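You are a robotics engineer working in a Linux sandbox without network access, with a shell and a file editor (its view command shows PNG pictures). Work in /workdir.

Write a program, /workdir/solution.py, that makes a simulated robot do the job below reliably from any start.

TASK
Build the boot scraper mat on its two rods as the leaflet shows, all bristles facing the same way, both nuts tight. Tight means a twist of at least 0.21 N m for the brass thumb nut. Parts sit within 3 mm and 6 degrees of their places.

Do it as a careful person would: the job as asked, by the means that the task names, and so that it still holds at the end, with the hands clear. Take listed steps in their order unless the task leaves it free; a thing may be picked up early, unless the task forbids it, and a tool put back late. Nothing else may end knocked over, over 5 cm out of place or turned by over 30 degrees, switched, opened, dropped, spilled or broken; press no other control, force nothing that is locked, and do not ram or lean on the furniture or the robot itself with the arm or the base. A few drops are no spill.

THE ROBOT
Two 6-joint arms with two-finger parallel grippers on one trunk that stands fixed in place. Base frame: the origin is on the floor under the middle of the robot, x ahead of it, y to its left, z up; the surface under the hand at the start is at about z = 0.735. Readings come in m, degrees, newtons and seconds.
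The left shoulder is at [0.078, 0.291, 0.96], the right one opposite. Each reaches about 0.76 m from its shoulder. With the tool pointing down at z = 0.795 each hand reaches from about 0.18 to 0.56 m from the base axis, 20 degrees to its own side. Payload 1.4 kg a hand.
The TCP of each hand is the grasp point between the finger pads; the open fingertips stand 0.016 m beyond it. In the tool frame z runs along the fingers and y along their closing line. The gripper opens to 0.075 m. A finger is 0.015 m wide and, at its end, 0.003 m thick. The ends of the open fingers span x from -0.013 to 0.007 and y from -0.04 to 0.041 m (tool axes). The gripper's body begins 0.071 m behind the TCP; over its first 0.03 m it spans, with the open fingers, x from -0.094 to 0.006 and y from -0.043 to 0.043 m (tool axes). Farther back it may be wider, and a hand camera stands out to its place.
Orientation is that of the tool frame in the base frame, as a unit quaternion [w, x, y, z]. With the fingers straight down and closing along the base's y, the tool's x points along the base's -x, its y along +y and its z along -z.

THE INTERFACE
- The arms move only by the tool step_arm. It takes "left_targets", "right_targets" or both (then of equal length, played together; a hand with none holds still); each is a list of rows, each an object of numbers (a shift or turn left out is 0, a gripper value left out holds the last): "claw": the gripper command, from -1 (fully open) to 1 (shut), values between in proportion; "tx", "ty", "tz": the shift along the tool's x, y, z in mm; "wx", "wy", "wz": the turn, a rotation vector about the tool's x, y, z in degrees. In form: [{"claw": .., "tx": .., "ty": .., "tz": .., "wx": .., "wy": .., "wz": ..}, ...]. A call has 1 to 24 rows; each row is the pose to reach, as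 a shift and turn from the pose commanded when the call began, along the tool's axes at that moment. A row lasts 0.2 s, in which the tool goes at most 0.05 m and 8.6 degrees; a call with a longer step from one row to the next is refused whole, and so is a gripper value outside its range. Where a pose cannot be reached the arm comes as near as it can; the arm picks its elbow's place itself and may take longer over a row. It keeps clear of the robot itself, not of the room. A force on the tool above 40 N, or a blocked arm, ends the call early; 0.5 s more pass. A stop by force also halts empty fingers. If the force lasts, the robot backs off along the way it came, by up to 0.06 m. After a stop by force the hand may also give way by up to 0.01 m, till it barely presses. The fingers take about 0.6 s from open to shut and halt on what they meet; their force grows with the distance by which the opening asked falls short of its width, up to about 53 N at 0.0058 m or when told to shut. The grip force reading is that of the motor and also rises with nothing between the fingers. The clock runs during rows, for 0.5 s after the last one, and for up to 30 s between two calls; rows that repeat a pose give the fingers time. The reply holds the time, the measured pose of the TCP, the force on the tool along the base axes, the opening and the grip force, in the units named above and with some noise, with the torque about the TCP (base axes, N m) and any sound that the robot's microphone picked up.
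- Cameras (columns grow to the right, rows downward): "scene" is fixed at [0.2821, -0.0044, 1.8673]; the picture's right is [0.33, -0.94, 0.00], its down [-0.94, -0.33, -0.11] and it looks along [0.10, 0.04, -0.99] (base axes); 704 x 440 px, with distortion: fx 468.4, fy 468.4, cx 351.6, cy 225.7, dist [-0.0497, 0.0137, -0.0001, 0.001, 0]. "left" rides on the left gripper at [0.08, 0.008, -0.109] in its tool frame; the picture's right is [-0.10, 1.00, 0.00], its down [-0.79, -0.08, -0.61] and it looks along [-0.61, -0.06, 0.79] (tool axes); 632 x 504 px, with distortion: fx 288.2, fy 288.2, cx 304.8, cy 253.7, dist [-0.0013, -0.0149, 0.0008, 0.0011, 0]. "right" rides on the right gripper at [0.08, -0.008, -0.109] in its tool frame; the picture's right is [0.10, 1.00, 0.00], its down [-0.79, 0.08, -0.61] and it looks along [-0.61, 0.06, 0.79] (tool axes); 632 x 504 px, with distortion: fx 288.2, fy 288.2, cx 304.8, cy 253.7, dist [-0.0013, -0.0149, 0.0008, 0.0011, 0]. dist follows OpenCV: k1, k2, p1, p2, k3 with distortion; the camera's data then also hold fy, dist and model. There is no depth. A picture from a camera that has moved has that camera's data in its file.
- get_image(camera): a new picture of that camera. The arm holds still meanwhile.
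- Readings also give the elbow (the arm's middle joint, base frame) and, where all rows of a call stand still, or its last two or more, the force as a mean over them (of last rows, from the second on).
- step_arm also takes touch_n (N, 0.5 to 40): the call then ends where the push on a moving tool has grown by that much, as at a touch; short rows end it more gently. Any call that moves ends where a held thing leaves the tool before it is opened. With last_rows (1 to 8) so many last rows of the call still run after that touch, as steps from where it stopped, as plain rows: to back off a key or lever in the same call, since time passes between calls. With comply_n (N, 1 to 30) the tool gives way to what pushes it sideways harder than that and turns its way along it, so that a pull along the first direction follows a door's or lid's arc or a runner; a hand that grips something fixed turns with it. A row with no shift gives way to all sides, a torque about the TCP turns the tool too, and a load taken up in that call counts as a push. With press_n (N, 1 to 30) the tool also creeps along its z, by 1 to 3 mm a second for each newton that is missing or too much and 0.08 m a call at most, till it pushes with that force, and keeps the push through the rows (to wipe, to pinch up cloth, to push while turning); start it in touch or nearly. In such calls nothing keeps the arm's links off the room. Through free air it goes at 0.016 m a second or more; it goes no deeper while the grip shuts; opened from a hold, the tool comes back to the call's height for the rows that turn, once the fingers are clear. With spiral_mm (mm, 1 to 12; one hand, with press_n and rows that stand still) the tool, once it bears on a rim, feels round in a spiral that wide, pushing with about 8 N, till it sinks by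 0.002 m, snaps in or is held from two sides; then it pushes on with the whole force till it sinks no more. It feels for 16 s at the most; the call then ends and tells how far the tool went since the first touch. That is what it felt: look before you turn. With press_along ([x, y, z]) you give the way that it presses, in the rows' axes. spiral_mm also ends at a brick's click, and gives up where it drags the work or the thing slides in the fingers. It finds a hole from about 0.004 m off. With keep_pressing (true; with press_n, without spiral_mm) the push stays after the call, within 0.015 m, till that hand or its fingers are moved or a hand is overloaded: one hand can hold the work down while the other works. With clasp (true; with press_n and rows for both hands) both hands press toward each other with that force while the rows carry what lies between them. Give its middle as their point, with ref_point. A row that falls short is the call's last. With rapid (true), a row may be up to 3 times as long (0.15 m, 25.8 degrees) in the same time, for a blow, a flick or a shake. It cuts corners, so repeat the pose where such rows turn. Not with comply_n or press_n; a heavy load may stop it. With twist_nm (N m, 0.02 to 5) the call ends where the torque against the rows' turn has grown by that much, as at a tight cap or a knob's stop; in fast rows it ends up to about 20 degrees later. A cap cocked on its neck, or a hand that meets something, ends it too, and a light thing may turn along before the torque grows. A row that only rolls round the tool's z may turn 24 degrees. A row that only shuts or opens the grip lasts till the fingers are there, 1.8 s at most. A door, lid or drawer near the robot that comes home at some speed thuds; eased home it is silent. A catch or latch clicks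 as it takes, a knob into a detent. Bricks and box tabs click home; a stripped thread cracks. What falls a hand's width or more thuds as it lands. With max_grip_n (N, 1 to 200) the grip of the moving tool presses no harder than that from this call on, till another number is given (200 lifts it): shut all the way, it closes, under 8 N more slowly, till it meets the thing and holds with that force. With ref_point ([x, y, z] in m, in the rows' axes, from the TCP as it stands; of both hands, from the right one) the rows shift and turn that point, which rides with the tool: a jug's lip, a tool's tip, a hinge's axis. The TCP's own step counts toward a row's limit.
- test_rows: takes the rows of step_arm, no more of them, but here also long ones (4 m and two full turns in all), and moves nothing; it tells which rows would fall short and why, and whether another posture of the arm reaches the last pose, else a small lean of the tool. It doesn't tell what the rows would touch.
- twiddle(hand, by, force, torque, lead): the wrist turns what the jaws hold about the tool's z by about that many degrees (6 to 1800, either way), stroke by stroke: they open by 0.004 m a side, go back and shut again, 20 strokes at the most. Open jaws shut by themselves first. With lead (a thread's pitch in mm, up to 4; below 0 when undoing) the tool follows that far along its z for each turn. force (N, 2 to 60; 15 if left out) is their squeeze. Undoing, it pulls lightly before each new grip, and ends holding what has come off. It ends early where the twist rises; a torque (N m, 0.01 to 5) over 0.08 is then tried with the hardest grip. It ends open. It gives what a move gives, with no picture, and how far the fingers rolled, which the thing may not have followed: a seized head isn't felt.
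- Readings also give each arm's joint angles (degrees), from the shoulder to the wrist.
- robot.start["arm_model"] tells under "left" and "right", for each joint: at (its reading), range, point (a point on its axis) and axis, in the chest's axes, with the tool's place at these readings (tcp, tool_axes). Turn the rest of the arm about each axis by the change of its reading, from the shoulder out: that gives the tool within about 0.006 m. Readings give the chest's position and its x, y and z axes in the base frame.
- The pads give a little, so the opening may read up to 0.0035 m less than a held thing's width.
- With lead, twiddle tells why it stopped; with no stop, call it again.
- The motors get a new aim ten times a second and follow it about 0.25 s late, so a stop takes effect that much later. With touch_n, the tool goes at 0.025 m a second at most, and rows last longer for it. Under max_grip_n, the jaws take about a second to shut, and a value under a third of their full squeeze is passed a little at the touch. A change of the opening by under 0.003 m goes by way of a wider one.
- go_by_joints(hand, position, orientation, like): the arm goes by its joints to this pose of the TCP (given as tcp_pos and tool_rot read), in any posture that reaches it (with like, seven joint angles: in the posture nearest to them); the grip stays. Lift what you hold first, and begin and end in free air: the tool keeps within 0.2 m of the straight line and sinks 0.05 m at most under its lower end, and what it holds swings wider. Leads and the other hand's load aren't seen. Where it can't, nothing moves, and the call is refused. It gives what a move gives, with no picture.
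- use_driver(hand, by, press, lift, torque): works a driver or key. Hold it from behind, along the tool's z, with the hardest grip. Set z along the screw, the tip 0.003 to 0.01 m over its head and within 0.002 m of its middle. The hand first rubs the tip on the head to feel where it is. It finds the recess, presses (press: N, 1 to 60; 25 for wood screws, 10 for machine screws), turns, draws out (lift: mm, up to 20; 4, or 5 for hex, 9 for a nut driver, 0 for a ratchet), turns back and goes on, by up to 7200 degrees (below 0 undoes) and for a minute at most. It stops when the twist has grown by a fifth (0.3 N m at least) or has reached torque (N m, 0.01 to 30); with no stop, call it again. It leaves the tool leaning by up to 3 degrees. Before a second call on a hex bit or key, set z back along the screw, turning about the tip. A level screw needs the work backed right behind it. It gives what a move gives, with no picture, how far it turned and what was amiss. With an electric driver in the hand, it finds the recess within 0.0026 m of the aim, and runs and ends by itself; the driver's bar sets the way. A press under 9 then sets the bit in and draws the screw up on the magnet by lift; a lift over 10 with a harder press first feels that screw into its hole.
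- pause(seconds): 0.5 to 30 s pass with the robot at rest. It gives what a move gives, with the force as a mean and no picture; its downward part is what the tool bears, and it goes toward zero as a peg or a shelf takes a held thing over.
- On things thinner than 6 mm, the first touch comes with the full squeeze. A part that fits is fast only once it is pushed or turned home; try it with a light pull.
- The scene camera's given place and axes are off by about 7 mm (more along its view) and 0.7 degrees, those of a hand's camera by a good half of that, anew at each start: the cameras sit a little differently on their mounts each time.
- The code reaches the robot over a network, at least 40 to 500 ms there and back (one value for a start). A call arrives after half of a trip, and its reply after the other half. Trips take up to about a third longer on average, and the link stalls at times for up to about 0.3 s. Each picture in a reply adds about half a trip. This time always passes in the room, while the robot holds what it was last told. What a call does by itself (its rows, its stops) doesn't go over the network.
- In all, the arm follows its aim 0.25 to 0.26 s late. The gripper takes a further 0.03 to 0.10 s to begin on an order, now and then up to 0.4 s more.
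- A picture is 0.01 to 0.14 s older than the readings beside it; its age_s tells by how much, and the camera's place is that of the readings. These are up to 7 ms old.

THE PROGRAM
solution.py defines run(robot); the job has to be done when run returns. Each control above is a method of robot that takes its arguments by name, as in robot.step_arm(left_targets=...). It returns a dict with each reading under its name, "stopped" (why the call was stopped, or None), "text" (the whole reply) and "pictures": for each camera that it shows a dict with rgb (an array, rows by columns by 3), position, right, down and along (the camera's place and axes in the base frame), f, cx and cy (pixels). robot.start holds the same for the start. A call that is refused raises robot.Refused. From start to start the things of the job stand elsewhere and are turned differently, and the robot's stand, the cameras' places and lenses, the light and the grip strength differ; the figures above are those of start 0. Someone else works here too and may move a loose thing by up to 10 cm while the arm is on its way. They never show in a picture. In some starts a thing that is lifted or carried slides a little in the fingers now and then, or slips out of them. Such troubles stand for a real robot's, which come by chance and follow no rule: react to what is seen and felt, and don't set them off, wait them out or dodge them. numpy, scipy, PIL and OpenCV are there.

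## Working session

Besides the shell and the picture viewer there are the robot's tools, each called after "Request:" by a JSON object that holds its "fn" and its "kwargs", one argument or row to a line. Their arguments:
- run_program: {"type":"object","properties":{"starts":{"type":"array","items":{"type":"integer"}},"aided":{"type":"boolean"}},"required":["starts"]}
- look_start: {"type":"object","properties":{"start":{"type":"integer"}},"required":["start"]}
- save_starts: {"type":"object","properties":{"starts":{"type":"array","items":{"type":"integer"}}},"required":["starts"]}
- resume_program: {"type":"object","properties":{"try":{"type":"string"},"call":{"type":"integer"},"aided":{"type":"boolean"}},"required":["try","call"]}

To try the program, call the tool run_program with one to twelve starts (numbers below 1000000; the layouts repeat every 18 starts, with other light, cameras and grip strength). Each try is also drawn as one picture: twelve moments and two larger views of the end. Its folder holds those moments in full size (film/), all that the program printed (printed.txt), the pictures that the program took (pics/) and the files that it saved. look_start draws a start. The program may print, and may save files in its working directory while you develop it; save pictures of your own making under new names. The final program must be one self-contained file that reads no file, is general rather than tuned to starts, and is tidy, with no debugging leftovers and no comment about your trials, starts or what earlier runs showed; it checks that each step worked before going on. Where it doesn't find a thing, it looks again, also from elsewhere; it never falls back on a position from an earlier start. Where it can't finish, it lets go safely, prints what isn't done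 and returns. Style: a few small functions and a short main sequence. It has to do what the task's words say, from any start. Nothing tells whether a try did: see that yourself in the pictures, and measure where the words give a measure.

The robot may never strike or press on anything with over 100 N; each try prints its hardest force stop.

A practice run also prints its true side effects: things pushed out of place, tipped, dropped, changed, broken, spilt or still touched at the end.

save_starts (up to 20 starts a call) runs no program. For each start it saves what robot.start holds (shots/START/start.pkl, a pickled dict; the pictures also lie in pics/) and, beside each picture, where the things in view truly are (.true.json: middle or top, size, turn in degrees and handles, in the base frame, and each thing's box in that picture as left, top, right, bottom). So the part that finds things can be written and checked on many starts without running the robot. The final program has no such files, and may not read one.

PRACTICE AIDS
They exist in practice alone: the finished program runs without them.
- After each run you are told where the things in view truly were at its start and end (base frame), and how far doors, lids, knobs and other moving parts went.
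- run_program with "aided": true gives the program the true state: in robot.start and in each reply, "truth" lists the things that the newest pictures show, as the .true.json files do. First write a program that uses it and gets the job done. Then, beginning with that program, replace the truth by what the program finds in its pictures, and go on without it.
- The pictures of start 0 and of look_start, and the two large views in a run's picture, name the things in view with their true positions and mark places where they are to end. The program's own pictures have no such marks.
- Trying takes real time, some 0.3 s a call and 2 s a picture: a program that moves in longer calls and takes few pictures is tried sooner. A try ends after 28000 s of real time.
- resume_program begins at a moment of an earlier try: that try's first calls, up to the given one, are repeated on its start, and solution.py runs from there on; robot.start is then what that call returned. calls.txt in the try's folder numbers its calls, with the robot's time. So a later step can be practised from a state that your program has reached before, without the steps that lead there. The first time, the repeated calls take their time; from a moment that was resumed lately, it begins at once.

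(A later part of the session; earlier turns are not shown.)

View /workdir/tmp/a.png

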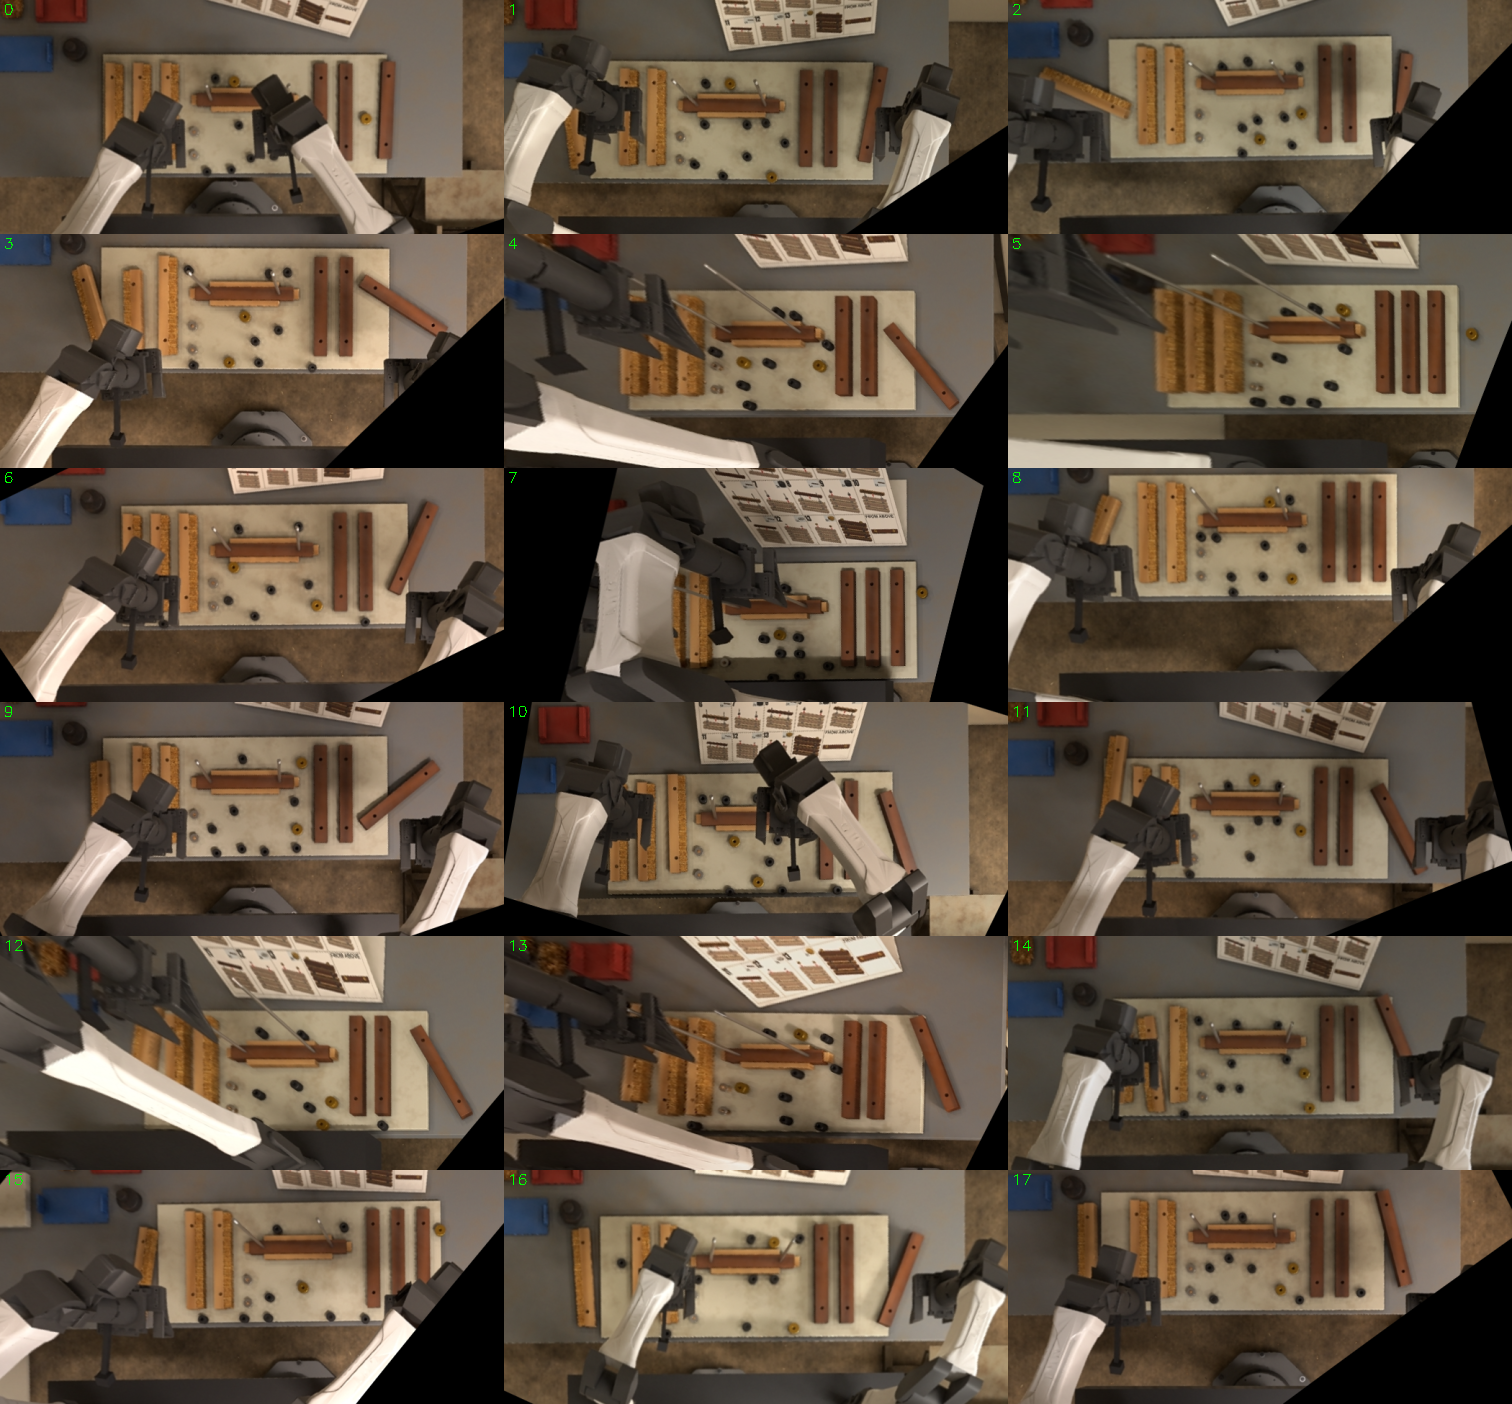

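```bash
cd /workdir && ls -la . src tmp runs && cat src/a_base.py
```

```text
.:
total 40
drwxr-xr-x  8 agent agent 4096 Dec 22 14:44 .
drwxr-xr-x 22 root  root  4096 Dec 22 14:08 ..
drwxr-xr-x  2 agent agent 4096 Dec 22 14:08 pics
drwxr-xr-x  8 agent agent 4096 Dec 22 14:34 runs
drwxr-xr-x 20 agent agent 4096 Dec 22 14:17 shots
-rw-r--r--  1 agent agent 5912 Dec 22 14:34 solution.py
drwxr-xr-x  2 agent agent 4096 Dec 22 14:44 src
drwxr-xr-x  3 agent agent 4096 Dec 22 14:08 start0
drwxr-xr-x  2 agent agent 4096 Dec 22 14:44 tmp

runs:
total 32
drwxr-xr-x 8 agent agent 4096 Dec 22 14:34 .
drwxr-xr-x 8 agent agent 4096 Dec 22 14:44 ..
drwxr-xr-x 4 agent agent 4096 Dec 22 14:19 002_start0
drwxr-xr-x 4 agent agent 4096 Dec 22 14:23 003_start0
drwxr-xr-x 4 agent agent 4096 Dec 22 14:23 003_start3
drwxr-xr-x 4 agent agent 4096 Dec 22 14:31 004_start0
drwxr-xr-x 4 agent agent 4096 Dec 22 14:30 004_start3
drwxr-xr-x 4 agent agent 4096 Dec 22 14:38 005_start0

src:
total 32
drwxr-xr-x 2 agent agent 4096 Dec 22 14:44 .
drwxr-xr-x 8 agent agent 4096 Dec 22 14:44 ..
-rw-r--r-- 1 agent agent 9864 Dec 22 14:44 a_base.py
-rw-r--r-- 1 agent agent 8839 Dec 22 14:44 b_view.py

tmp:
total 13136
drwxr-xr-x 2 agent agent    4096 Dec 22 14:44 .
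drwxr-xr-x 8 agent agent    4096 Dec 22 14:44 ..
-rw-r--r-- 1 agent agent 2763503 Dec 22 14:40 a.png
-rw-r--r-- 1 agent agent    1054 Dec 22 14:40 col.py
-rw-r--r-- 1 agent agent     887 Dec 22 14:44 dev.py
-rw-r--r-- 1 agent agent    1066 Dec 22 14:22 e1.py
-rw-r--r-- 1 agent agent    1700 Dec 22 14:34 e2.py
-rw-r--r-- 1 agent agent     659 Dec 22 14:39 f2.py
-rw-r--r-- 1 agent agent    1861 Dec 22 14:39 f3.py
-rw-r--r-- 1 agent agent    2156 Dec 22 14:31 fitk.py
-rw-r--r-- 1 agent agent     724 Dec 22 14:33 fr.py
-rw-r--r-- 1 agent agent     573 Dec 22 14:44 g1.py
-rw-r--r-- 1 agent agent    1289 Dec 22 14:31 geo.py
-rw-r--r-- 1 agent agent    1236 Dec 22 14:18 kin.py
-rw-r--r-- 1 agent agent 1047926 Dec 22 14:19 l011.png
-rw-r--r-- 1 agent agent 1141753 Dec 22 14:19 l015.png
-rw-r--r-- 1 agent agent 1008139 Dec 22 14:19 l019.png
-rw-r--r-- 1 agent agent    2554 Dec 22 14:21 lib0.py
-rw-r--r-- 1 agent agent    1658 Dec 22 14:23 lib1.py
-rw-r--r-- 1 agent agent 2478243 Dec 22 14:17 m0.png
-rw-r--r-- 1 agent agent 2498827 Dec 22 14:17 m1.png
-rw-r--r-- 1 agent agent 2414379 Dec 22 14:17 m2.png
-rw-r--r-- 1 agent agent     698 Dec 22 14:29 mont.py
-rw-r--r-- 1 agent agent    1853 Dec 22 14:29 pnp.py
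-rw-r--r-- 1 agent agent    3994 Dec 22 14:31 pnp2.py
-rw-r--r-- 1 agent agent     932 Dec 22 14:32 reach.py
-rw-r--r-- 1 agent agent     697 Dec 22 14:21 t1.py
"""Builds the boot scraper mat on its two rods.

Places are 4x4 poses in the fixture's frame: the origin lies on the board under the middle of the
base slat, x points away from the robot, y to its left, z up. Lengths are metres, angles degrees.
"""
from collections import namedtuple
from itertools import product

import cv2
import numpy as np
from numpy.linalg import inv, norm
from scipy.optimize import least_squares, linprog
from scipy.spatial.transform import Rotation

RNG = np.random.default_rng(0)


class Failed(Exception):
    """A step did not work."""


# ---------------------------------------------------------------- poses

def shift(x=0.0, y=0.0, z=0.0):
    pose = np.eye(4)
    pose[:3, 3] = x, y, z
    return pose


def turn(axis, degrees):
    """Turns about axis 0, 1 or 2: one pose for each angle given."""
    angle = np.radians(degrees)
    pose = np.tile(np.eye(4), np.shape(angle) + (1, 1))
    i, j = (axis + 1) % 3, (axis + 2) % 3
    pose[..., i, i] = pose[..., j, j] = np.cos(angle)
    pose[..., j, i], pose[..., i, j] = np.sin(angle), -np.sin(angle)
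    return pose


def to_pose(step):
    """Poses from steps: a shift, then a rotation vector."""
    step = np.asarray(step, float)
    pose = np.tile(np.eye(4), step.shape[:-1] + (1, 1))
    pose[..., :3, :3] = Rotation.from_rotvec(step[..., 3:], degrees=True).as_matrix()
    pose[..., :3, 3] = step[..., :3]
    return pose


def to_step(pose):
    return np.concatenate([pose[..., :3, 3], Rotation.from_matrix(pose[..., :3, :3]).as_rotvec(degrees=True)], -1)


def place(pose, points):
    return points @ np.swapaxes(pose[..., :3, :3], -1, -2) + pose[..., None, :3, 3]


def unit(vectors):
    return vectors / (norm(vectors, axis=-1, keepdims=True) + 1e-12)


def heading(pose):
    return np.degrees(np.arctan2(pose[1, 0], pose[0, 0]))


def pointing(yaw, lean):
    """The tool pointing down, leant forward by lean and turned by yaw; its fingers close level."""
    return turn(2, yaw) @ turn(1, 180.0 - np.asarray(lean))


# ---------------------------------------------------------------- shapes

Box = namedtuple('Box', 'middle half colour')
Round = namedtuple('Round', 'middle radius half colour')

TABLE_Z, BOARD_LEVEL = -0.012, 0.747
ROD_Y, ROD_RADIUS, ROD_TOP = 0.095, 0.004, 0.218
BASE_TOP = 0.018
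BOARD = Box((-0.04, 0, TABLE_Z / 2), (0.165, 0.4, -TABLE_Z / 2), 'board')
BASE = Box((0, 0, 0.009), (0.018, 0.135, 0.009), 'dark')
RAILS = [Box((side * 0.0255, 0, 0.007), (0.006, 0.0945, 0.007), 'light') for side in (1, -1)]
STOPS = [Box((0, side * 0.1425, 0.007), (0.0125, 0.006, 0.007), 'light') for side in (1, -1)]
RODS = [Round((0, side * ROD_Y, (ROD_TOP + BASE_TOP) / 2), ROD_RADIUS, (ROD_TOP - BASE_TOP) / 2, 'steel')
        for side in (1, -1)]
PEGS = [(-0.155, 0.142), (-0.09, 0.142)]

Outline = namedtuple('Outline', 'points outward weight colour')


def box_outline(box, eye):
    """The edges of a box that show from eye; its rims weigh more than its creases."""
    half, eye = np.array(box.half), eye - box.middle
    for axis, *signs in product(range(3), (1, -1), (1, -1)):
        across = [(axis + 1) % 3, (axis + 2) % 3]
        facing = signs * eye[across] > half[across]
        if facing.any():
            count = int(np.clip(half[axis] / 0.005, 2, 30))
            points = np.zeros((count, 3))
            points[:, across] = signs * half[across]
            points[:, axis] = np.linspace(-1, 1, count) * (half[axis] - 0.003)
            outward = unit(np.cross(np.eye(3)[axis], points - eye))
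            outward *= np.sign((outward * (points - points * np.eye(3)[axis])).sum(1))[:, None]
            foot = axis != 2 and points[0, 2] < 0
            yield points + box.middle, outward, 0.4 if foot or facing.all() else 1.0, '' if facing.all() else box.colour


def round_outline(body, eye):
    """The rims and flanks of an upright cylinder that show from eye; with no height it is a hole's mouth."""
    eye = eye - body.middle
    angles = np.linspace(0, 2 * np.pi, 32 if body.radius > 0.008 else 16, endpoint=False)
    radial = np.c_[np.cos(angles), np.sin(angles), 0 * angles]
    near = radial @ eye > body.radius
    for end in (1, -1) if body.half else (1,):
        points = radial * body.radius + [0, 0, end * body.half]
        outward = unit(np.cross(np.cross([0, 0, 1], radial), points - eye))
        open_end = end * eye[2] > body.half
        outward *= np.sign(outward @ [0, 0, end] * ~np.bool_(open_end) + (outward * radial).sum(1) * open_end)[:, None]
        rim = (near != open_end) if body.half else np.full(len(near), open_end)
        yield points[rim] + body.middle, outward[rim], 1.0, body.colour
    if body.half > 0.002 and norm(eye[:2]) > body.radius:
        heights = np.linspace(-1, 1, int(np.clip(body.half / 0.0012, 3, 50))) * (body.half - 0.0015)
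        for side in (1, -1):
            angle = np.arctan2(eye[1], eye[0]) + side * np.arccos(body.radius / norm(eye[:2]))
            outward = np.tile([np.cos(angle), np.sin(angle), 0], (len(heights), 1))
            yield outward * body.radius + np.outer(heights, [0, 0, 1]) + body.middle, outward, 1.0, body.colour


def outline(shape, eye):
    """Points along the edges of a shape (a list of boxes and rounds), seen from eye in its own frame."""
    edges = [edge for body in shape for edge in (box_outline if isinstance(body, Box) else round_outline)(body, eye)]
    counts = [len(edge[0]) for edge in edges]
    points, outward, weight, colour = zip(*edges)
    return Outline(np.vstack(points), np.vstack(outward), np.repeat(weight, counts), np.repeat(colour, counts))


def block(body, pose=np.eye(4)):
    """The pose and half sizes of a box or of the box around a round."""
    half = body.half if isinstance(body, Box) else (body.radius, body.radius, body.half)
    return pose @ shift(*body.middle), np.array(half)


# ---------------------------------------------------------------- the arm's build

READ_ZERO = np.array([0, 0, 90, 0, 90, 0])
READ_RANGE = np.array([[-148, -88, 2, -88, 2, -118], [173, 118, 175, 88, 178, 118]])
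UPPER_ARM, FOREARM, WRIST = 0.264, (0.245, 0.06), 0.074
FLANGE = turn(1, 90) @ shift(0.044, 0, 0.1664)
FINGERTIP, FULL_OPENING = 0.016, 0.075
LINKS = ((2, shift()), (1, shift(0.02)), (1, shift(z=UPPER_ARM)), (1, shift(FOREARM[0], 0, FOREARM[1])),
         (2, shift(WRIST)), (0, shift()))


def link_frames(joints):
    """The frames of the six links and of the tool, from the foot of the arm."""
    frames, pose = [], np.eye(4)
    for k, (axis, offset) in enumerate(LINKS):
        pose = pose @ offset @ turn(axis, joints[..., k])
        frames.append(pose)
    return frames + [pose @ FLANGE]


def solve_joints(tool):
    """The joint angles, elbow up, for tool poses from the foot of the arm; NaN where out of reach."""
    hand = tool @ inv(FLANGE)
    swing = np.degrees(np.arctan2(hand[..., 1, 3], hand[..., 0, 3]))
    hand = turn(2, -swing) @ hand
    pitch = np.arctan2(-hand[..., 2, 0], hand[..., 0, 0])
    out, up = hand[..., 0, 3] - 0.02 - WRIST * np.cos(pitch), hand[..., 2, 3] + WRIST * np.sin(pitch)
    forearm = np.hypot(*FOREARM)
    bend = (out ** 2 + up ** 2 - UPPER_ARM ** 2 - forearm ** 2) / (2 * UPPER_ARM * forearm)
    bend = np.arccos(np.where(abs(bend) < 0.99, bend, np.nan))
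    shoulder = np.degrees(np.arctan2(out, up) - np.arctan2(forearm * np.sin(bend), UPPER_ARM + forearm * np.cos(bend)))
    elbow = np.degrees(bend + np.arctan2(FOREARM[1], FOREARM[0])) - 90
    wrist = (np.degrees(pitch) - shoulder - elbow + 180) % 360 - 180
    yaw = np.degrees(np.arcsin(np.clip(hand[..., 1, 0], -1, 1)))
    rolled = turn(2, -yaw) @ turn(1, -np.degrees(pitch)) @ hand
    roll = np.degrees(np.arctan2(rolled[..., 2, 1], rolled[..., 1, 1]))
    return np.stack([swing, shoulder, elbow, wrist, yaw, roll], -1)


def gravity_torques(joints):
    """Roughly what the arm's own weight puts on each joint, in N m."""
    frames = link_frames(joints)
    masses = ((1, (0, 0, 0.13), 1.5), (2, (0.12, 0, 0.05), 1.0), (3, (0.05, 0, 0.02), 0.5), (5, (0.05, 0, 0), 1.0))
    torques = np.zeros(np.shape(joints))
    for (k, (axis, _)), (link, centre, mass) in product(enumerate(LINKS), masses):
        if link >= k:
            lever = (frames[link] @ np.r_[centre, 1])[..., :3] - frames[k][..., :3, 3]
            torques[..., k] += (np.cross(lever, [0, 0, -9.8 * mass]) * frames[k][..., :3, axis]).sum(-1)
    return torques


def beads(start, end, radius, count=None):
    """Balls (x, y, z, radius) in a row."""
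    count = count or int(norm(np.subtract(end, start)) / (1.2 * radius)) + 2
    return np.c_[np.linspace(start, end, count), np.full(count, radius)]


def hand_balls(opening):
    """Balls that fill the gripper and its camera, in the tool's frame."""
    balls = [beads((-0.044, 0, -0.105), (-0.044, 0, -0.19), 0.031), beads((-0.01, 0, -0.118), (0.07, 0, -0.118), 0.007),
             beads((0.087, 0, -0.118), (0.087, 0, -0.118), 0.018, 1), beads((-0.082, -0.01, -0.095), (-0.082, 0.01, -0.095), 0.016)]
    balls += [beads((-0.084, y, -0.073), (-0.005, y, -0.073), 0.014) for y in (-0.031, -0.01, 0.01, 0.031)]
    rows = ((0.0145, -0.005, 0.0015), (0.011, -0.009, 0.002), (0.006, -0.014, 0.0025), (0, -0.02, 0.003),
            (-0.008, -0.028, 0.0038), (-0.018, -0.038, 0.005), (-0.031, -0.053, 0.008), (-0.048, -0.096, 0.0125))
    for side, (z, back, radius) in product((1, -1), rows):
        y = side * (opening / 2 + radius)
        balls.append(beads((back + radius, y, z), (0.007 - radius, y, z), radius, 5 if z > -0.005 else 6))
    return np.vstack(balls)


LINK_BALLS = {1: beads((0, 0, 0), (0, 0, UPPER_ARM), 0.042),
              2: np.vstack([beads((0, 0, 0), (0.04, 0, 0.05), 0.048), beads((0.08, 0, 0.06), (0.245, 0, 0.06), 0.038)]),
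              3: np.vstack([beads((0, 0, 0), (0.03, 0, 0.02), 0.04), beads((WRIST, 0, 0.05), (WRIST, 0, 0.07), 0.034)])}
```

```bash
cd /workdir && cat src/b_view.py && cat tmp/dev.py && cat tmp/g1.py && cat tmp/mont.py
```

```text
# ---------------------------------------------------------------- pictures

def ramp(value, low, high):
    """0 at low, 1 at high."""
    return np.clip((value - low) / (high - low), 0, 1)


def colour_maps(rgb, white):
    """How much each pixel looks like each material, judged against the board's colour."""
    tone = np.log((rgb + 3) / (white + 3)).astype(np.float32)
    light, red, yellow = tone[..., 1], tone[..., 0] - tone[..., 1], tone[..., 1] - tone[..., 2]
    plain = ramp(red, 0.17, 0.09)
    wood = ramp(red, 0.1, 0.18) * ramp(red, 0.5, 0.38) * ramp(light, -1.3, -0.9)
    return {'board': plain * ramp(light, -0.75, -0.3) * ramp(yellow, -0.12, -0.03) * ramp(yellow, 0.25, 0.13),
            'dark': ramp(red, 0.3, 0.45) * ramp(yellow - red, 0.1, -0.05) * ramp(red, 1.15, 0.95),
            'light': wood * ramp(yellow, 0.18, 0.28) * ramp(yellow, 0.7, 0.5),
            'coir': ramp(red, 0.1, 0.18) * ramp(yellow - red, 0.15, 0.3) * ramp(yellow - red, 0.95, 0.7),
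            'brass': ramp(yellow - red, 0.45, 0.75),
            'black': ramp(red, 0.28, 0.16) * ramp(yellow, 0.35, 0.2) * ramp(light, -0.8, -1.15)}


def given_pose(picture):
    pose = shift(*picture['position'])
    pose[:3, :3] = Rotation.from_matrix(np.c_[picture['right'], picture['down'], picture['along']]).as_matrix()
    return pose


class View:
    """A picture, the pose of its camera, and what stands in its way: balls and blocks."""

    def __init__(self, picture, pose, white, balls=np.zeros((0, 4)), blocks=()):
        self.picture, self.pose, self.balls, self.blocks = picture, pose, balls, list(blocks)
        self.rgb = cv2.GaussianBlur(picture['rgb'].astype(np.float32), (0, 0), 0.6)
        self.maps = colour_maps(cv2.GaussianBlur(self.rgb, (0, 0), 0.7), white)

    @property
    def eye(self):
        return self.pose[:3, 3]

    def project(self, points):
        local = (points - self.eye) @ self.pose[:3, :3]
        depth = np.maximum(local[..., 2], 1e-3)
        x, y = local[..., 0] / depth, local[..., 1] / depth
        lens = self.picture
        k1, k2, p1, p2, k3 = lens['dist']
        r2 = np.minimum(x * x + y * y, 2.8)
        bulge = 1 + r2 * (k1 + r2 * (k2 + r2 * k3))
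        return np.stack([lens['f'] * (x * bulge + 2 * p1 * x * y + p2 * (r2 + 2 * x * x)) + lens['cx'],
                         lens['fy'] * (y * bulge + 2 * p2 * x * y + p1 * (r2 + 2 * y * y)) + lens['cy']], -1)

    def sample(self, image, pixels, smooth=cv2.INTER_LINEAR):
        return cv2.remap(image, pixels.astype(np.float32), None, smooth, borderMode=cv2.BORDER_REPLICATE)

    def framed(self, points, border=4):
        pixels = self.project(points)
        inside = (pixels > border) & (pixels < np.array(self.rgb.shape[1::-1]) - border)
        return inside.all(-1) & ((points - self.eye) @ self.pose[:3, 2] > 0.02)

    def sees(self, points, blocks=()):
        return self.framed(points) & ~hidden(self.eye, points, self.balls, self.blocks + list(blocks))

    def edges(self, shape, pose):
        """The part of a shape's outline that shows, and the size of a pixel at each of its points."""
        edge = outline(shape, (inv(pose) @ self.pose)[:3, 3])
        own = [block(body, pose) for body in shape if isinstance(body, Box)]
        points = place(pose, edge.points)
        shown = self.sees(points, own)
        return Outline(*(field[shown] for field in edge)), norm(points[shown] - self.eye, axis=1) / self.picture['f']

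    def contrast(self, edge, pixel, poses, width):
        """For each pose, how well the outline parts the shape's colours from their surroundings."""
        reach = edge.outward * (pixel * width)[:, None]
        inner, outer = (self.project(place(poses, edge.points + side * reach)) for side in (-1, 1))
        score = np.zeros(inner.shape[:-1], np.float32)
        for colour in set(edge.colour) - {''}:
            own = edge.colour == colour
            image = cv2.GaussianBlur(self.maps.get(colour, self.rgb), (0, 0), width / 2)
            step = self.sample(image, inner[:, own]) - self.sample(image, outer[:, own])
            score[:, own] = step if colour in self.maps else np.tanh(norm(step, axis=-1) / 40)
        return score @ edge.weight

    def trace(self, points, outward, span):
        """The sharpest change of colour near each outline point: its pixel, its normal, whether it is clear."""
        pixels = self.project(points)
        normal = unit(self.project(points + 1e-4 * outward) - pixels)
        offsets = np.arange(-span - 1, span + 1.1, 0.5)
        line = pixels[:, None] + normal[:, None] * offsets[:, None]
        along = (normal[:, ::-1] * [1, -1])[:, None]
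        profile = sum(self.sample(self.rgb, line + k * along, cv2.INTER_CUBIC) for k in (-1, 0, 1)) / 3
        slope = norm(profile[:, 2:] - profile[:, :-2], axis=2)
        peaks = slope[:, 1:-1] * (slope[:, 1:-1] >= np.maximum(slope[:, :-2], slope[:, 2:]))
        best = (peaks * np.exp(-(offsets[2:-2] / span) ** 2)).argmax(1)
        before, top, after = (slope[np.arange(len(best)), best + k] for k in range(3))
        offset = offsets[best + 2] + np.clip(0.25 * (before - after) / np.minimum(before - 2 * top + after, -1e-6), -0.5, 0.5)
        return pixels + normal * offset[:, None], normal, peaks[np.arange(len(best)), best] > 5


def hidden(eye, points, balls, blocks):
    """Whether a ball or a block lies between the eye and each point."""
    rays, lengths = unit(points - eye), norm(points - eye, axis=1)
    centres = balls[:, :3] - eye
    ahead = rays @ centres.T
    depth = (balls[:, 3] * 1.1 + 0.001) ** 2 - (centres ** 2).sum(1) + ahead ** 2
    ball = (depth > 0) & (ahead > 0) & (ahead - np.sqrt(abs(depth)) < lengths[:, None])
    covered = (ball & (norm(centres, axis=1) > balls[:, 3] + 0.02)).any(1)
    for pose, half in blocks:
        start, local = (eye - pose[:3, 3]) @ pose[:3, :3], rays @ pose[:3, :3] + 1e-9
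        near, far = np.sort([(side * (half - 0.0004) - start) / local for side in (1, -1)], 0)
        covered |= (near.max(1) < np.minimum(far.min(1), lengths - 0.001)) & (far.min(1) > 0)
    return covered


def search(views, shape, pose, spread, pivot=np.eye(4), widths=(8, 5, 3, 2), tries=400):
    """Finds a shape's pose within about spread (a step, in pivot's frame) by trying ever nearer ones."""
    spread = np.array(spread, float)
    best, scatter = np.zeros(6), np.eye(6)
    for width in widths:
        seen = [view.edges(shape, pose @ pivot @ to_pose(best * spread) @ inv(pivot)) for view in views]
        for _ in range(3):
            steps = np.vstack([best, RNG.multivariate_normal(best, scatter, tries)])
            poses = pose @ pivot @ to_pose(steps * spread) @ inv(pivot)
            scores = sum(view.contrast(*edge, poses, width) for view, edge in zip(views, seen)) - 0.5 * (steps ** 2).sum(1)
            good = steps[np.argsort(-scores)[:tries // 16]]
            best, scatter = good[0], (good - good[0]).T @ (good - good[0]) / len(good) + 0.15 * scatter
    return pose @ pivot @ to_pose(best * spread) @ inv(pivot)


Fit = namedtuple('Fit', 'pose support slopes misses')


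def refine(views, shape, pose, spread, pivot=np.eye(4), spans=(2.5, 2, 1.5), prior=None):
    """Lays a shape's outline on the edges in the pictures, kept within about spread of the prior pose.

    Gives the pose, the share of the outline that met an edge, and the misses left with their slopes."""
    prior = pose if prior is None else prior
    nudges = pivot @ to_pose(np.vstack([np.zeros(6), np.diag([1e-5] * 3 + [1e-3] * 3)])) @ inv(pivot)
    stiffness = 1 / np.maximum(spread, 1e-6)
    for span in spans:
        found = []
        for view in views:
            edge, _ = view.edges(shape, pose)
            if len(edge.points):
                found.append((view, edge, *view.trace(place(pose, edge.points), edge.outward @ pose[:3, :3].T, span)))
        if not found:
            return Fit(pose, 0.0, np.zeros((1, 6)), np.zeros(1))
        weight = np.concatenate([edge.weight * clear for _, edge, _, _, clear in found])
        for _ in range(4):
            miss = np.hstack([((view.project(place(pose @ nudges, edge.points)) - pixels) * normal).sum(-1)
                              for view, edge, pixels, normal, _ in found])
            trust = weight / np.sqrt(1 + (miss[0] / (0.25 * span)) ** 2) / 0.7
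            slopes, misses = ((miss[1:] - miss[0]) * trust).T / ([1e-5] * 3 + [1e-3] * 3), miss[0] * trust
            drift = to_step(inv(prior @ pivot) @ pose @ pivot)
            step = np.linalg.lstsq(np.vstack([slopes, np.diag(stiffness)]), -np.r_[misses, drift * stiffness], rcond=None)[0]
            pose = pose @ pivot @ to_pose(step) @ inv(pivot)
    whole = sum(edge.weight.sum() for _, edge, *_ in found)
    return Fit(pose, weight @ (abs(miss[0]) < 0.8) / whole, slopes, misses + slopes @ step)
import sys,pickle,time,glob; sys.path.insert(0,'/workdir/tmp')
from mont import mont,pic
for _f in sorted(glob.glob('/workdir/src/*.py')): exec(compile(open(_f).read(),_f,'exec'))
np.set_printoptions(suppress=True,linewidth=180,precision=4)
def draw(view,items,scale=1,crop=None,flip=False):
    im=cv2.resize(view.picture['rgb'],None,fx=scale,fy=scale,interpolation=cv2.INTER_CUBIC)
    for shape,pose in items:
        e,_=view.edges(shape,pose)
        for u,v in (view.project(place(pose,e.points))+.5)*scale-.5: cv2.circle(im,(int(round(u*16)),int(round(v*16))),10 if scale<3 else 16,(0,255,0),-1,cv2.LINE_AA,4)
    if crop is not None:
        u,v=(view.project(np.array(crop[0]))*scale).astype(int); r=int(crop[1]*scale); u=int(np.clip(u,0,im.shape[1])); v=int(np.clip(v,0,im.shape[0])); im=np.pad(im,((r,r),(r,r),(0,0)))[v:v+2*r,u:u+2*r]
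    return im[::-1,::-1] if flip else im
from dev import *
L=pickle.load(open('runs/004_start0/log.pkl','rb')); O=pickle.load(open('runs/004_start0/poses.pkl','rb'))
FIX=[BOARD,BASE]+RAILS+STOPS+RODS
ims=[]
for i in (5,17,37,21):
    C,R=O[i][:2]; T=shift(*C); T[:3,:3]=R; T=shift(-.4765,.035,-.747)@T
    v=View(pic(L[i]),T,np.array([170,150,120.]))
    ims.append(draw(v,[(FIX,np.eye(4))]))
    if i in(5,21):
        m=v.maps; ims.append((np.dstack([m['dark']+m['light']+m['brass'],m['board']*.5+m['light']*.7+m['brass']+m['coir'],m['black']+m['board']*.5]).clip(0,1)*255).astype('u1'))
mont(ims,2,'tmp/a.png')
import cv2, numpy as np, pickle
def mont(ims,cols,path,scale=1,labels=None):
    ims=[cv2.resize(np.ascontiguousarray(i),None,fx=scale,fy=scale,interpolation=cv2.INTER_AREA if scale<1 else cv2.INTER_CUBIC) for i in ims]
    h=max(i.shape[0] for i in ims); w=max(i.shape[1] for i in ims); rows=-(-len(ims)//cols)
    M=np.zeros((rows*h,cols*w,3),np.uint8)
    for k,i in enumerate(ims):
        if i.ndim==2: i=np.dstack([i]*3)
        i=i.copy()
        cv2.putText(i,str(labels[k] if labels is not None else k),(3,14),0,.5,(0,255,0),1)
        M[k//cols*h:k//cols*h+i.shape[0],k%cols*w:k%cols*w+i.shape[1]]=i
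    cv2.imwrite(path,M[:,:,::-1])
def pic(e): return next(iter(e['pictures'].values()))
```

```bash
cd /workdir && cat tmp/lib0.py && cat tmp/lib1.py && cat tmp/fitk.py
```

```text
import numpy as np, pickle, cv2
from scipy.spatial.transform import Rotation as Rot
LO=np.array([-148,-88,2,-88,2,-118.]); HI=np.array([173,118,175,88,178,118.])
SIDE={'left':1,'right':-1}
def rot(v): return Rot.from_rotvec(v).as_matrix()
def rx(a): return rot([np.radians(a),0,0])
def ry(a): return rot([0,np.radians(a),0])
def rz(a): return rot([0,0,np.radians(a)])
def quat(R):
    x,y,z,w=Rot.from_matrix(R).as_quat(); return [float(w),float(x),float(y),float(z)]
def unquat(q): return Rot.from_quat([q[1],q[2],q[3],q[0]]).as_matrix()
DOWN=np.diag([-1.,1,-1])
def tool(yaw,tilt=0,side=0): return rz(yaw)@ry(-tilt)@rx(side)@DOWN
T0=np.array([[0,0,1],[0,1,0],[-1,0,0.]])
def fk(h,q,full=False):
    s=SIDE[h]
    R=rz(-s*q[0]); p=np.array([.06,.3*s,.96])+R@[.02,0,0]; P=[p]; Rs=[R]
    R=R@ry(q[1]); p=p+R@[0,0,.264]; P.append(p); Rs.append(R)
    R=R@ry(q[2]-90); p=p+R@[.245,0,.06]; P.append(p); Rs.append(R)
    R=R@ry(q[3]); p=p+R@[.074,0,0]; P.append(p); Rs.append(R)
    R=R@rz(S6[h]*(q[4]-90)); Rs.append(R)
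    R=R@rx(S7[h]*q[5])@T0; p=p+R@[.044,0,.1664]; P.append(p); Rs.append(R)
    return (p,R,P,Rs) if full else (p,R)
S6={'left':1,'right':-1}; S7={'left':-1,'right':1}
def ik(h,p,R):
    s=SIDE[h]
    W=p-R@[.044,0,.1664]-[.06,.3*s,.96]
    a=np.degrees(np.arctan2(W[1],W[0])); A=rz(a).T
    W=A@W; z=A@R[:,2]
    pitch=np.arctan2(-z[2],z[0])
    u=W[0]-.02-.074*np.cos(pitch); v=W[2]+.074*np.sin(pitch)
    L1,L2=.264,np.hypot(.245,.06); D=np.hypot(u,v)
    c=(D*D-L1*L1-L2*L2)/(2*L1*L2)
    if abs(c)>1: return None
    e=np.arccos(c)
    q1=np.degrees(np.arctan2(u,v)-np.arctan2(L2*np.sin(e),L1+L2*np.cos(e)))
    q2=np.degrees(e+np.arctan2(.06,.245))
    q3=(np.degrees(pitch)-q1-q2+90+180)%360-180
    y=np.degrees(np.arcsin(np.clip(z[1],-1,1)))
    M=(rz(a)@ry(np.degrees(pitch))@rz(y)).T@R@T0.T
    return np.array([-s*a,q1,q2,q3,90+S6[h]*y,S7[h]*np.degrees(np.arctan2(M[2,1],M[1,1]))])
def margin(h,p,R):
    q=ik(h,np.array(p,float),R)
    if q is None: return -99
    return min((q-LO).min(),(HI-q).min(),q[2]-13.8)
def q6(r,h): return np.delete(np.array(r[h+'_joint angles']),2)
def pose(r,h): return np.array(r[h+'_tcp_pos']),unquat(r[h+'_tool_rot'])
def Kof(p): return np.array([[p['f'],0,p['cx']],[0,p['fy'],p['cy']],[0,0,1]])
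def camR(p): return np.array([p['right'],p['down'],p['along']]).T
def ray(p,u,v):
    x,y=cv2.undistortPoints(np.array([[[u,v]]],float),Kof(p),np.array(p['dist'],float))[0,0]
    return camR(p)@[x,y,1]
def hit(p,u,v,z):
    d=ray(p,u,v); return np.array(p['position'])+d*(z-p['position'][2])/d[2]
LOG=[]
class Arm:
    def __init__(s,robot,h):
        s.r=robot; s.h=h; s.last=robot.start; s.p,s.R=pose(robot.start,h); s.claw=-1
    def step(s,poses,claw=None,**kw):
        if claw is not None: s.claw=claw
        for i in range(0,len(poses),24):
            rows=[]
            for p,R in poses[i:i+24]:
                t=s.R.T@(p-s.p)*1e3; w=np.degrees(Rot.from_matrix(s.R.T@R).as_rotvec())
                rows.append(dict(zip(('tx','ty','tz','wx','wy','wz','claw'),map(float,[*t,*w,s.claw]))))
            s.last=s.r.step_arm(**{s.h+'_targets':rows},**kw)
            s.p,s.R=np.array(p),R
            if s.last['stopped']:
                print('STOP',s.h,s.last['stopped']); s.p,s.R=pose(s.last,s.h); break
        return s.last
    def line(s,p,R=None,v=.04,w=7.,hold=0,**kw):
        p=np.array(p,float); R=s.R if R is None else R
        rv=Rot.from_matrix(s.R.T@R).as_rotvec()
        n=max(1,int(np.ceil(max(np.linalg.norm(p-s.p)/v,np.degrees(np.linalg.norm(rv))/w))))
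        return s.step([(s.p+(p-s.p)*k/n,s.R@rot(rv*k/n)) for k in range(1,n+1)]+[(p,R)]*hold,**kw)
    def joints(s,p,R,**kw):
        a,b=ik(s.h,s.p,s.R),ik(s.h,np.array(p,float),R)
        n=1
        while 1:
            P=[fk(s.h,a+(b-a)*k/n) for k in range(n+1)]
            if all(np.linalg.norm(u[0]-v[0])<.045 and Rot.from_matrix(u[1].T@v[1]).magnitude()<np.radians(8) for u,v in zip(P,P[1:])): break
            n+=1
        return s.step(P[1:],**kw)
    def snap(s,tag='',cam=None):
        r=s.r.get_image(camera=cam or s.h)
        LOG.append(dict(r,read=s.last,tag=tag,h=s.h,cmd=(s.p,s.R))); return r
def save(name='log.pkl'): pickle.dump(LOG,open(name,'wb'))
import sys; sys.path.insert(0,'tmp')
from pnp import *
np.set_printoptions(suppress=True,linewidth=160)
def grav(h,q):
    p,R,P,Rs=fk(h,q,True)
    ax=[np.array([0,0,-SIDE[h]]),Rs[1][:,1],Rs[2][:,1],Rs[3][:,1],Rs[4][:,2]*S6[h],Rs[5][:,2]*S7[h]]
    o=[P[0],P[0],P[1],P[2],P[3],P[3]]
    ms=[(1,(P[0]+P[1])/2,1.47),(2,(P[1]+P[2])/2,.98),(3,(P[2]+P[3])/2,.47),(4,P[3],.4),(5,P[3]+R[:,2]*.07,.7)]
    return np.array([sum(np.cross(c-o[j],[0,0,-9.8*m])@ax[j] for k,c,m in ms if k>=j) for j in range(6)])
def load(run):
    L=pickle.load(open(run+'/log.pkl','rb')); O=pickle.load(open(run+'/poses.pkl','rb')); D={'left':[],'right':[]}
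    for i,(C,R,n,m,cov) in O.items():
        e=L[i]; h=e['h']
        if n<4: continue
        q=ik(h,*pose(e['read'],h)); qc=ik(h,*e['cmd']); qp=ik(h,*L[i-1]['cmd'])
        p,Rt=pose(e['read'],h); c=pic(e)
        D[h].append(dict(i=i,q=q,g=grav(h,q),dirn=np.sign(qc-qp),lag=qc-q,C=C,R=R,cov=cov,C0=np.array(c['position']),R0=camR(c),tc=Rt.T@(c['position']-p),Rc=Rt.T@camR(c)))
    return D
def fit(h,D,terms):
    tc=np.mean([d['tc'] for d in D],0); Rc=Rot.from_matrix([d['Rc'] for d in D]).mean().as_matrix()
    def err(x,d):
        dq=x[:6].copy()
        for k,t in enumerate(terms): dq+=x[12+6*k:18+6*k]*(np.sign(d['g'])*(np.abs(d['g'])>1e-3) if t=='sg' else d[t])
        p,R=fk(h,d['q']+dq); C=p+R@(tc+x[6:9]*1e-3); Rr=R@rot(np.radians(x[9:12]))@Rc
        return np.r_[C-d['C'],Rot.from_matrix(Rr@d['R'].T).as_rotvec()]
    Ws=[np.linalg.cholesky(np.linalg.inv(d['cov']*1+np.diag([.0003**2]*3+[.001**2]*3))).T for d in D]
    r=least_squares(lambda x:np.r_[np.concatenate([W@err(x,d) for W,d in zip(Ws,D)]),x[:6]/4,x[6:9]/3,x[9:12]/.4,x[12:]/.5],np.zeros(12+6*len(terms)),loss='soft_l1',f_scale=2)
    E=np.array([err(r.x,d) for d in D])
    print(h,len(D),terms,'cost',round(r.cost),'rms mm',(np.sqrt((E[:,:3]**2).mean(0))*1e3).round(1),'deg',np.degrees(np.sqrt((E[:,3:]**2).mean(0))).round(2))
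    print('   ',*r.x.reshape(-1,6).round(2))
if __name__=='__main__':
  for run in sys.argv[1:]:
    D=load(run)
    for h in D:
        for terms in ([],['g'],['dirn'],['g','dirn'],['sg','dirn']): fit(h,D[h],terms)
```

```bash
cd /workdir && python3 tmp/g1.py && echo ok; ls pics start0/pics runs/002_start0 runs/004_start0 | head -60
```

```text
ok
pics:

runs/002_start0:
calls.txt
film
film.png
pics
printed.txt
solution.py

runs/004_start0:
calls.txt
film
film.png
log.pkl
pics
poses.pkl
printed.txt
solution.py

start0/pics:
000_left.json
000_left.png
000_right.json
000_right.png
000_scene.json
000_scene.png
```

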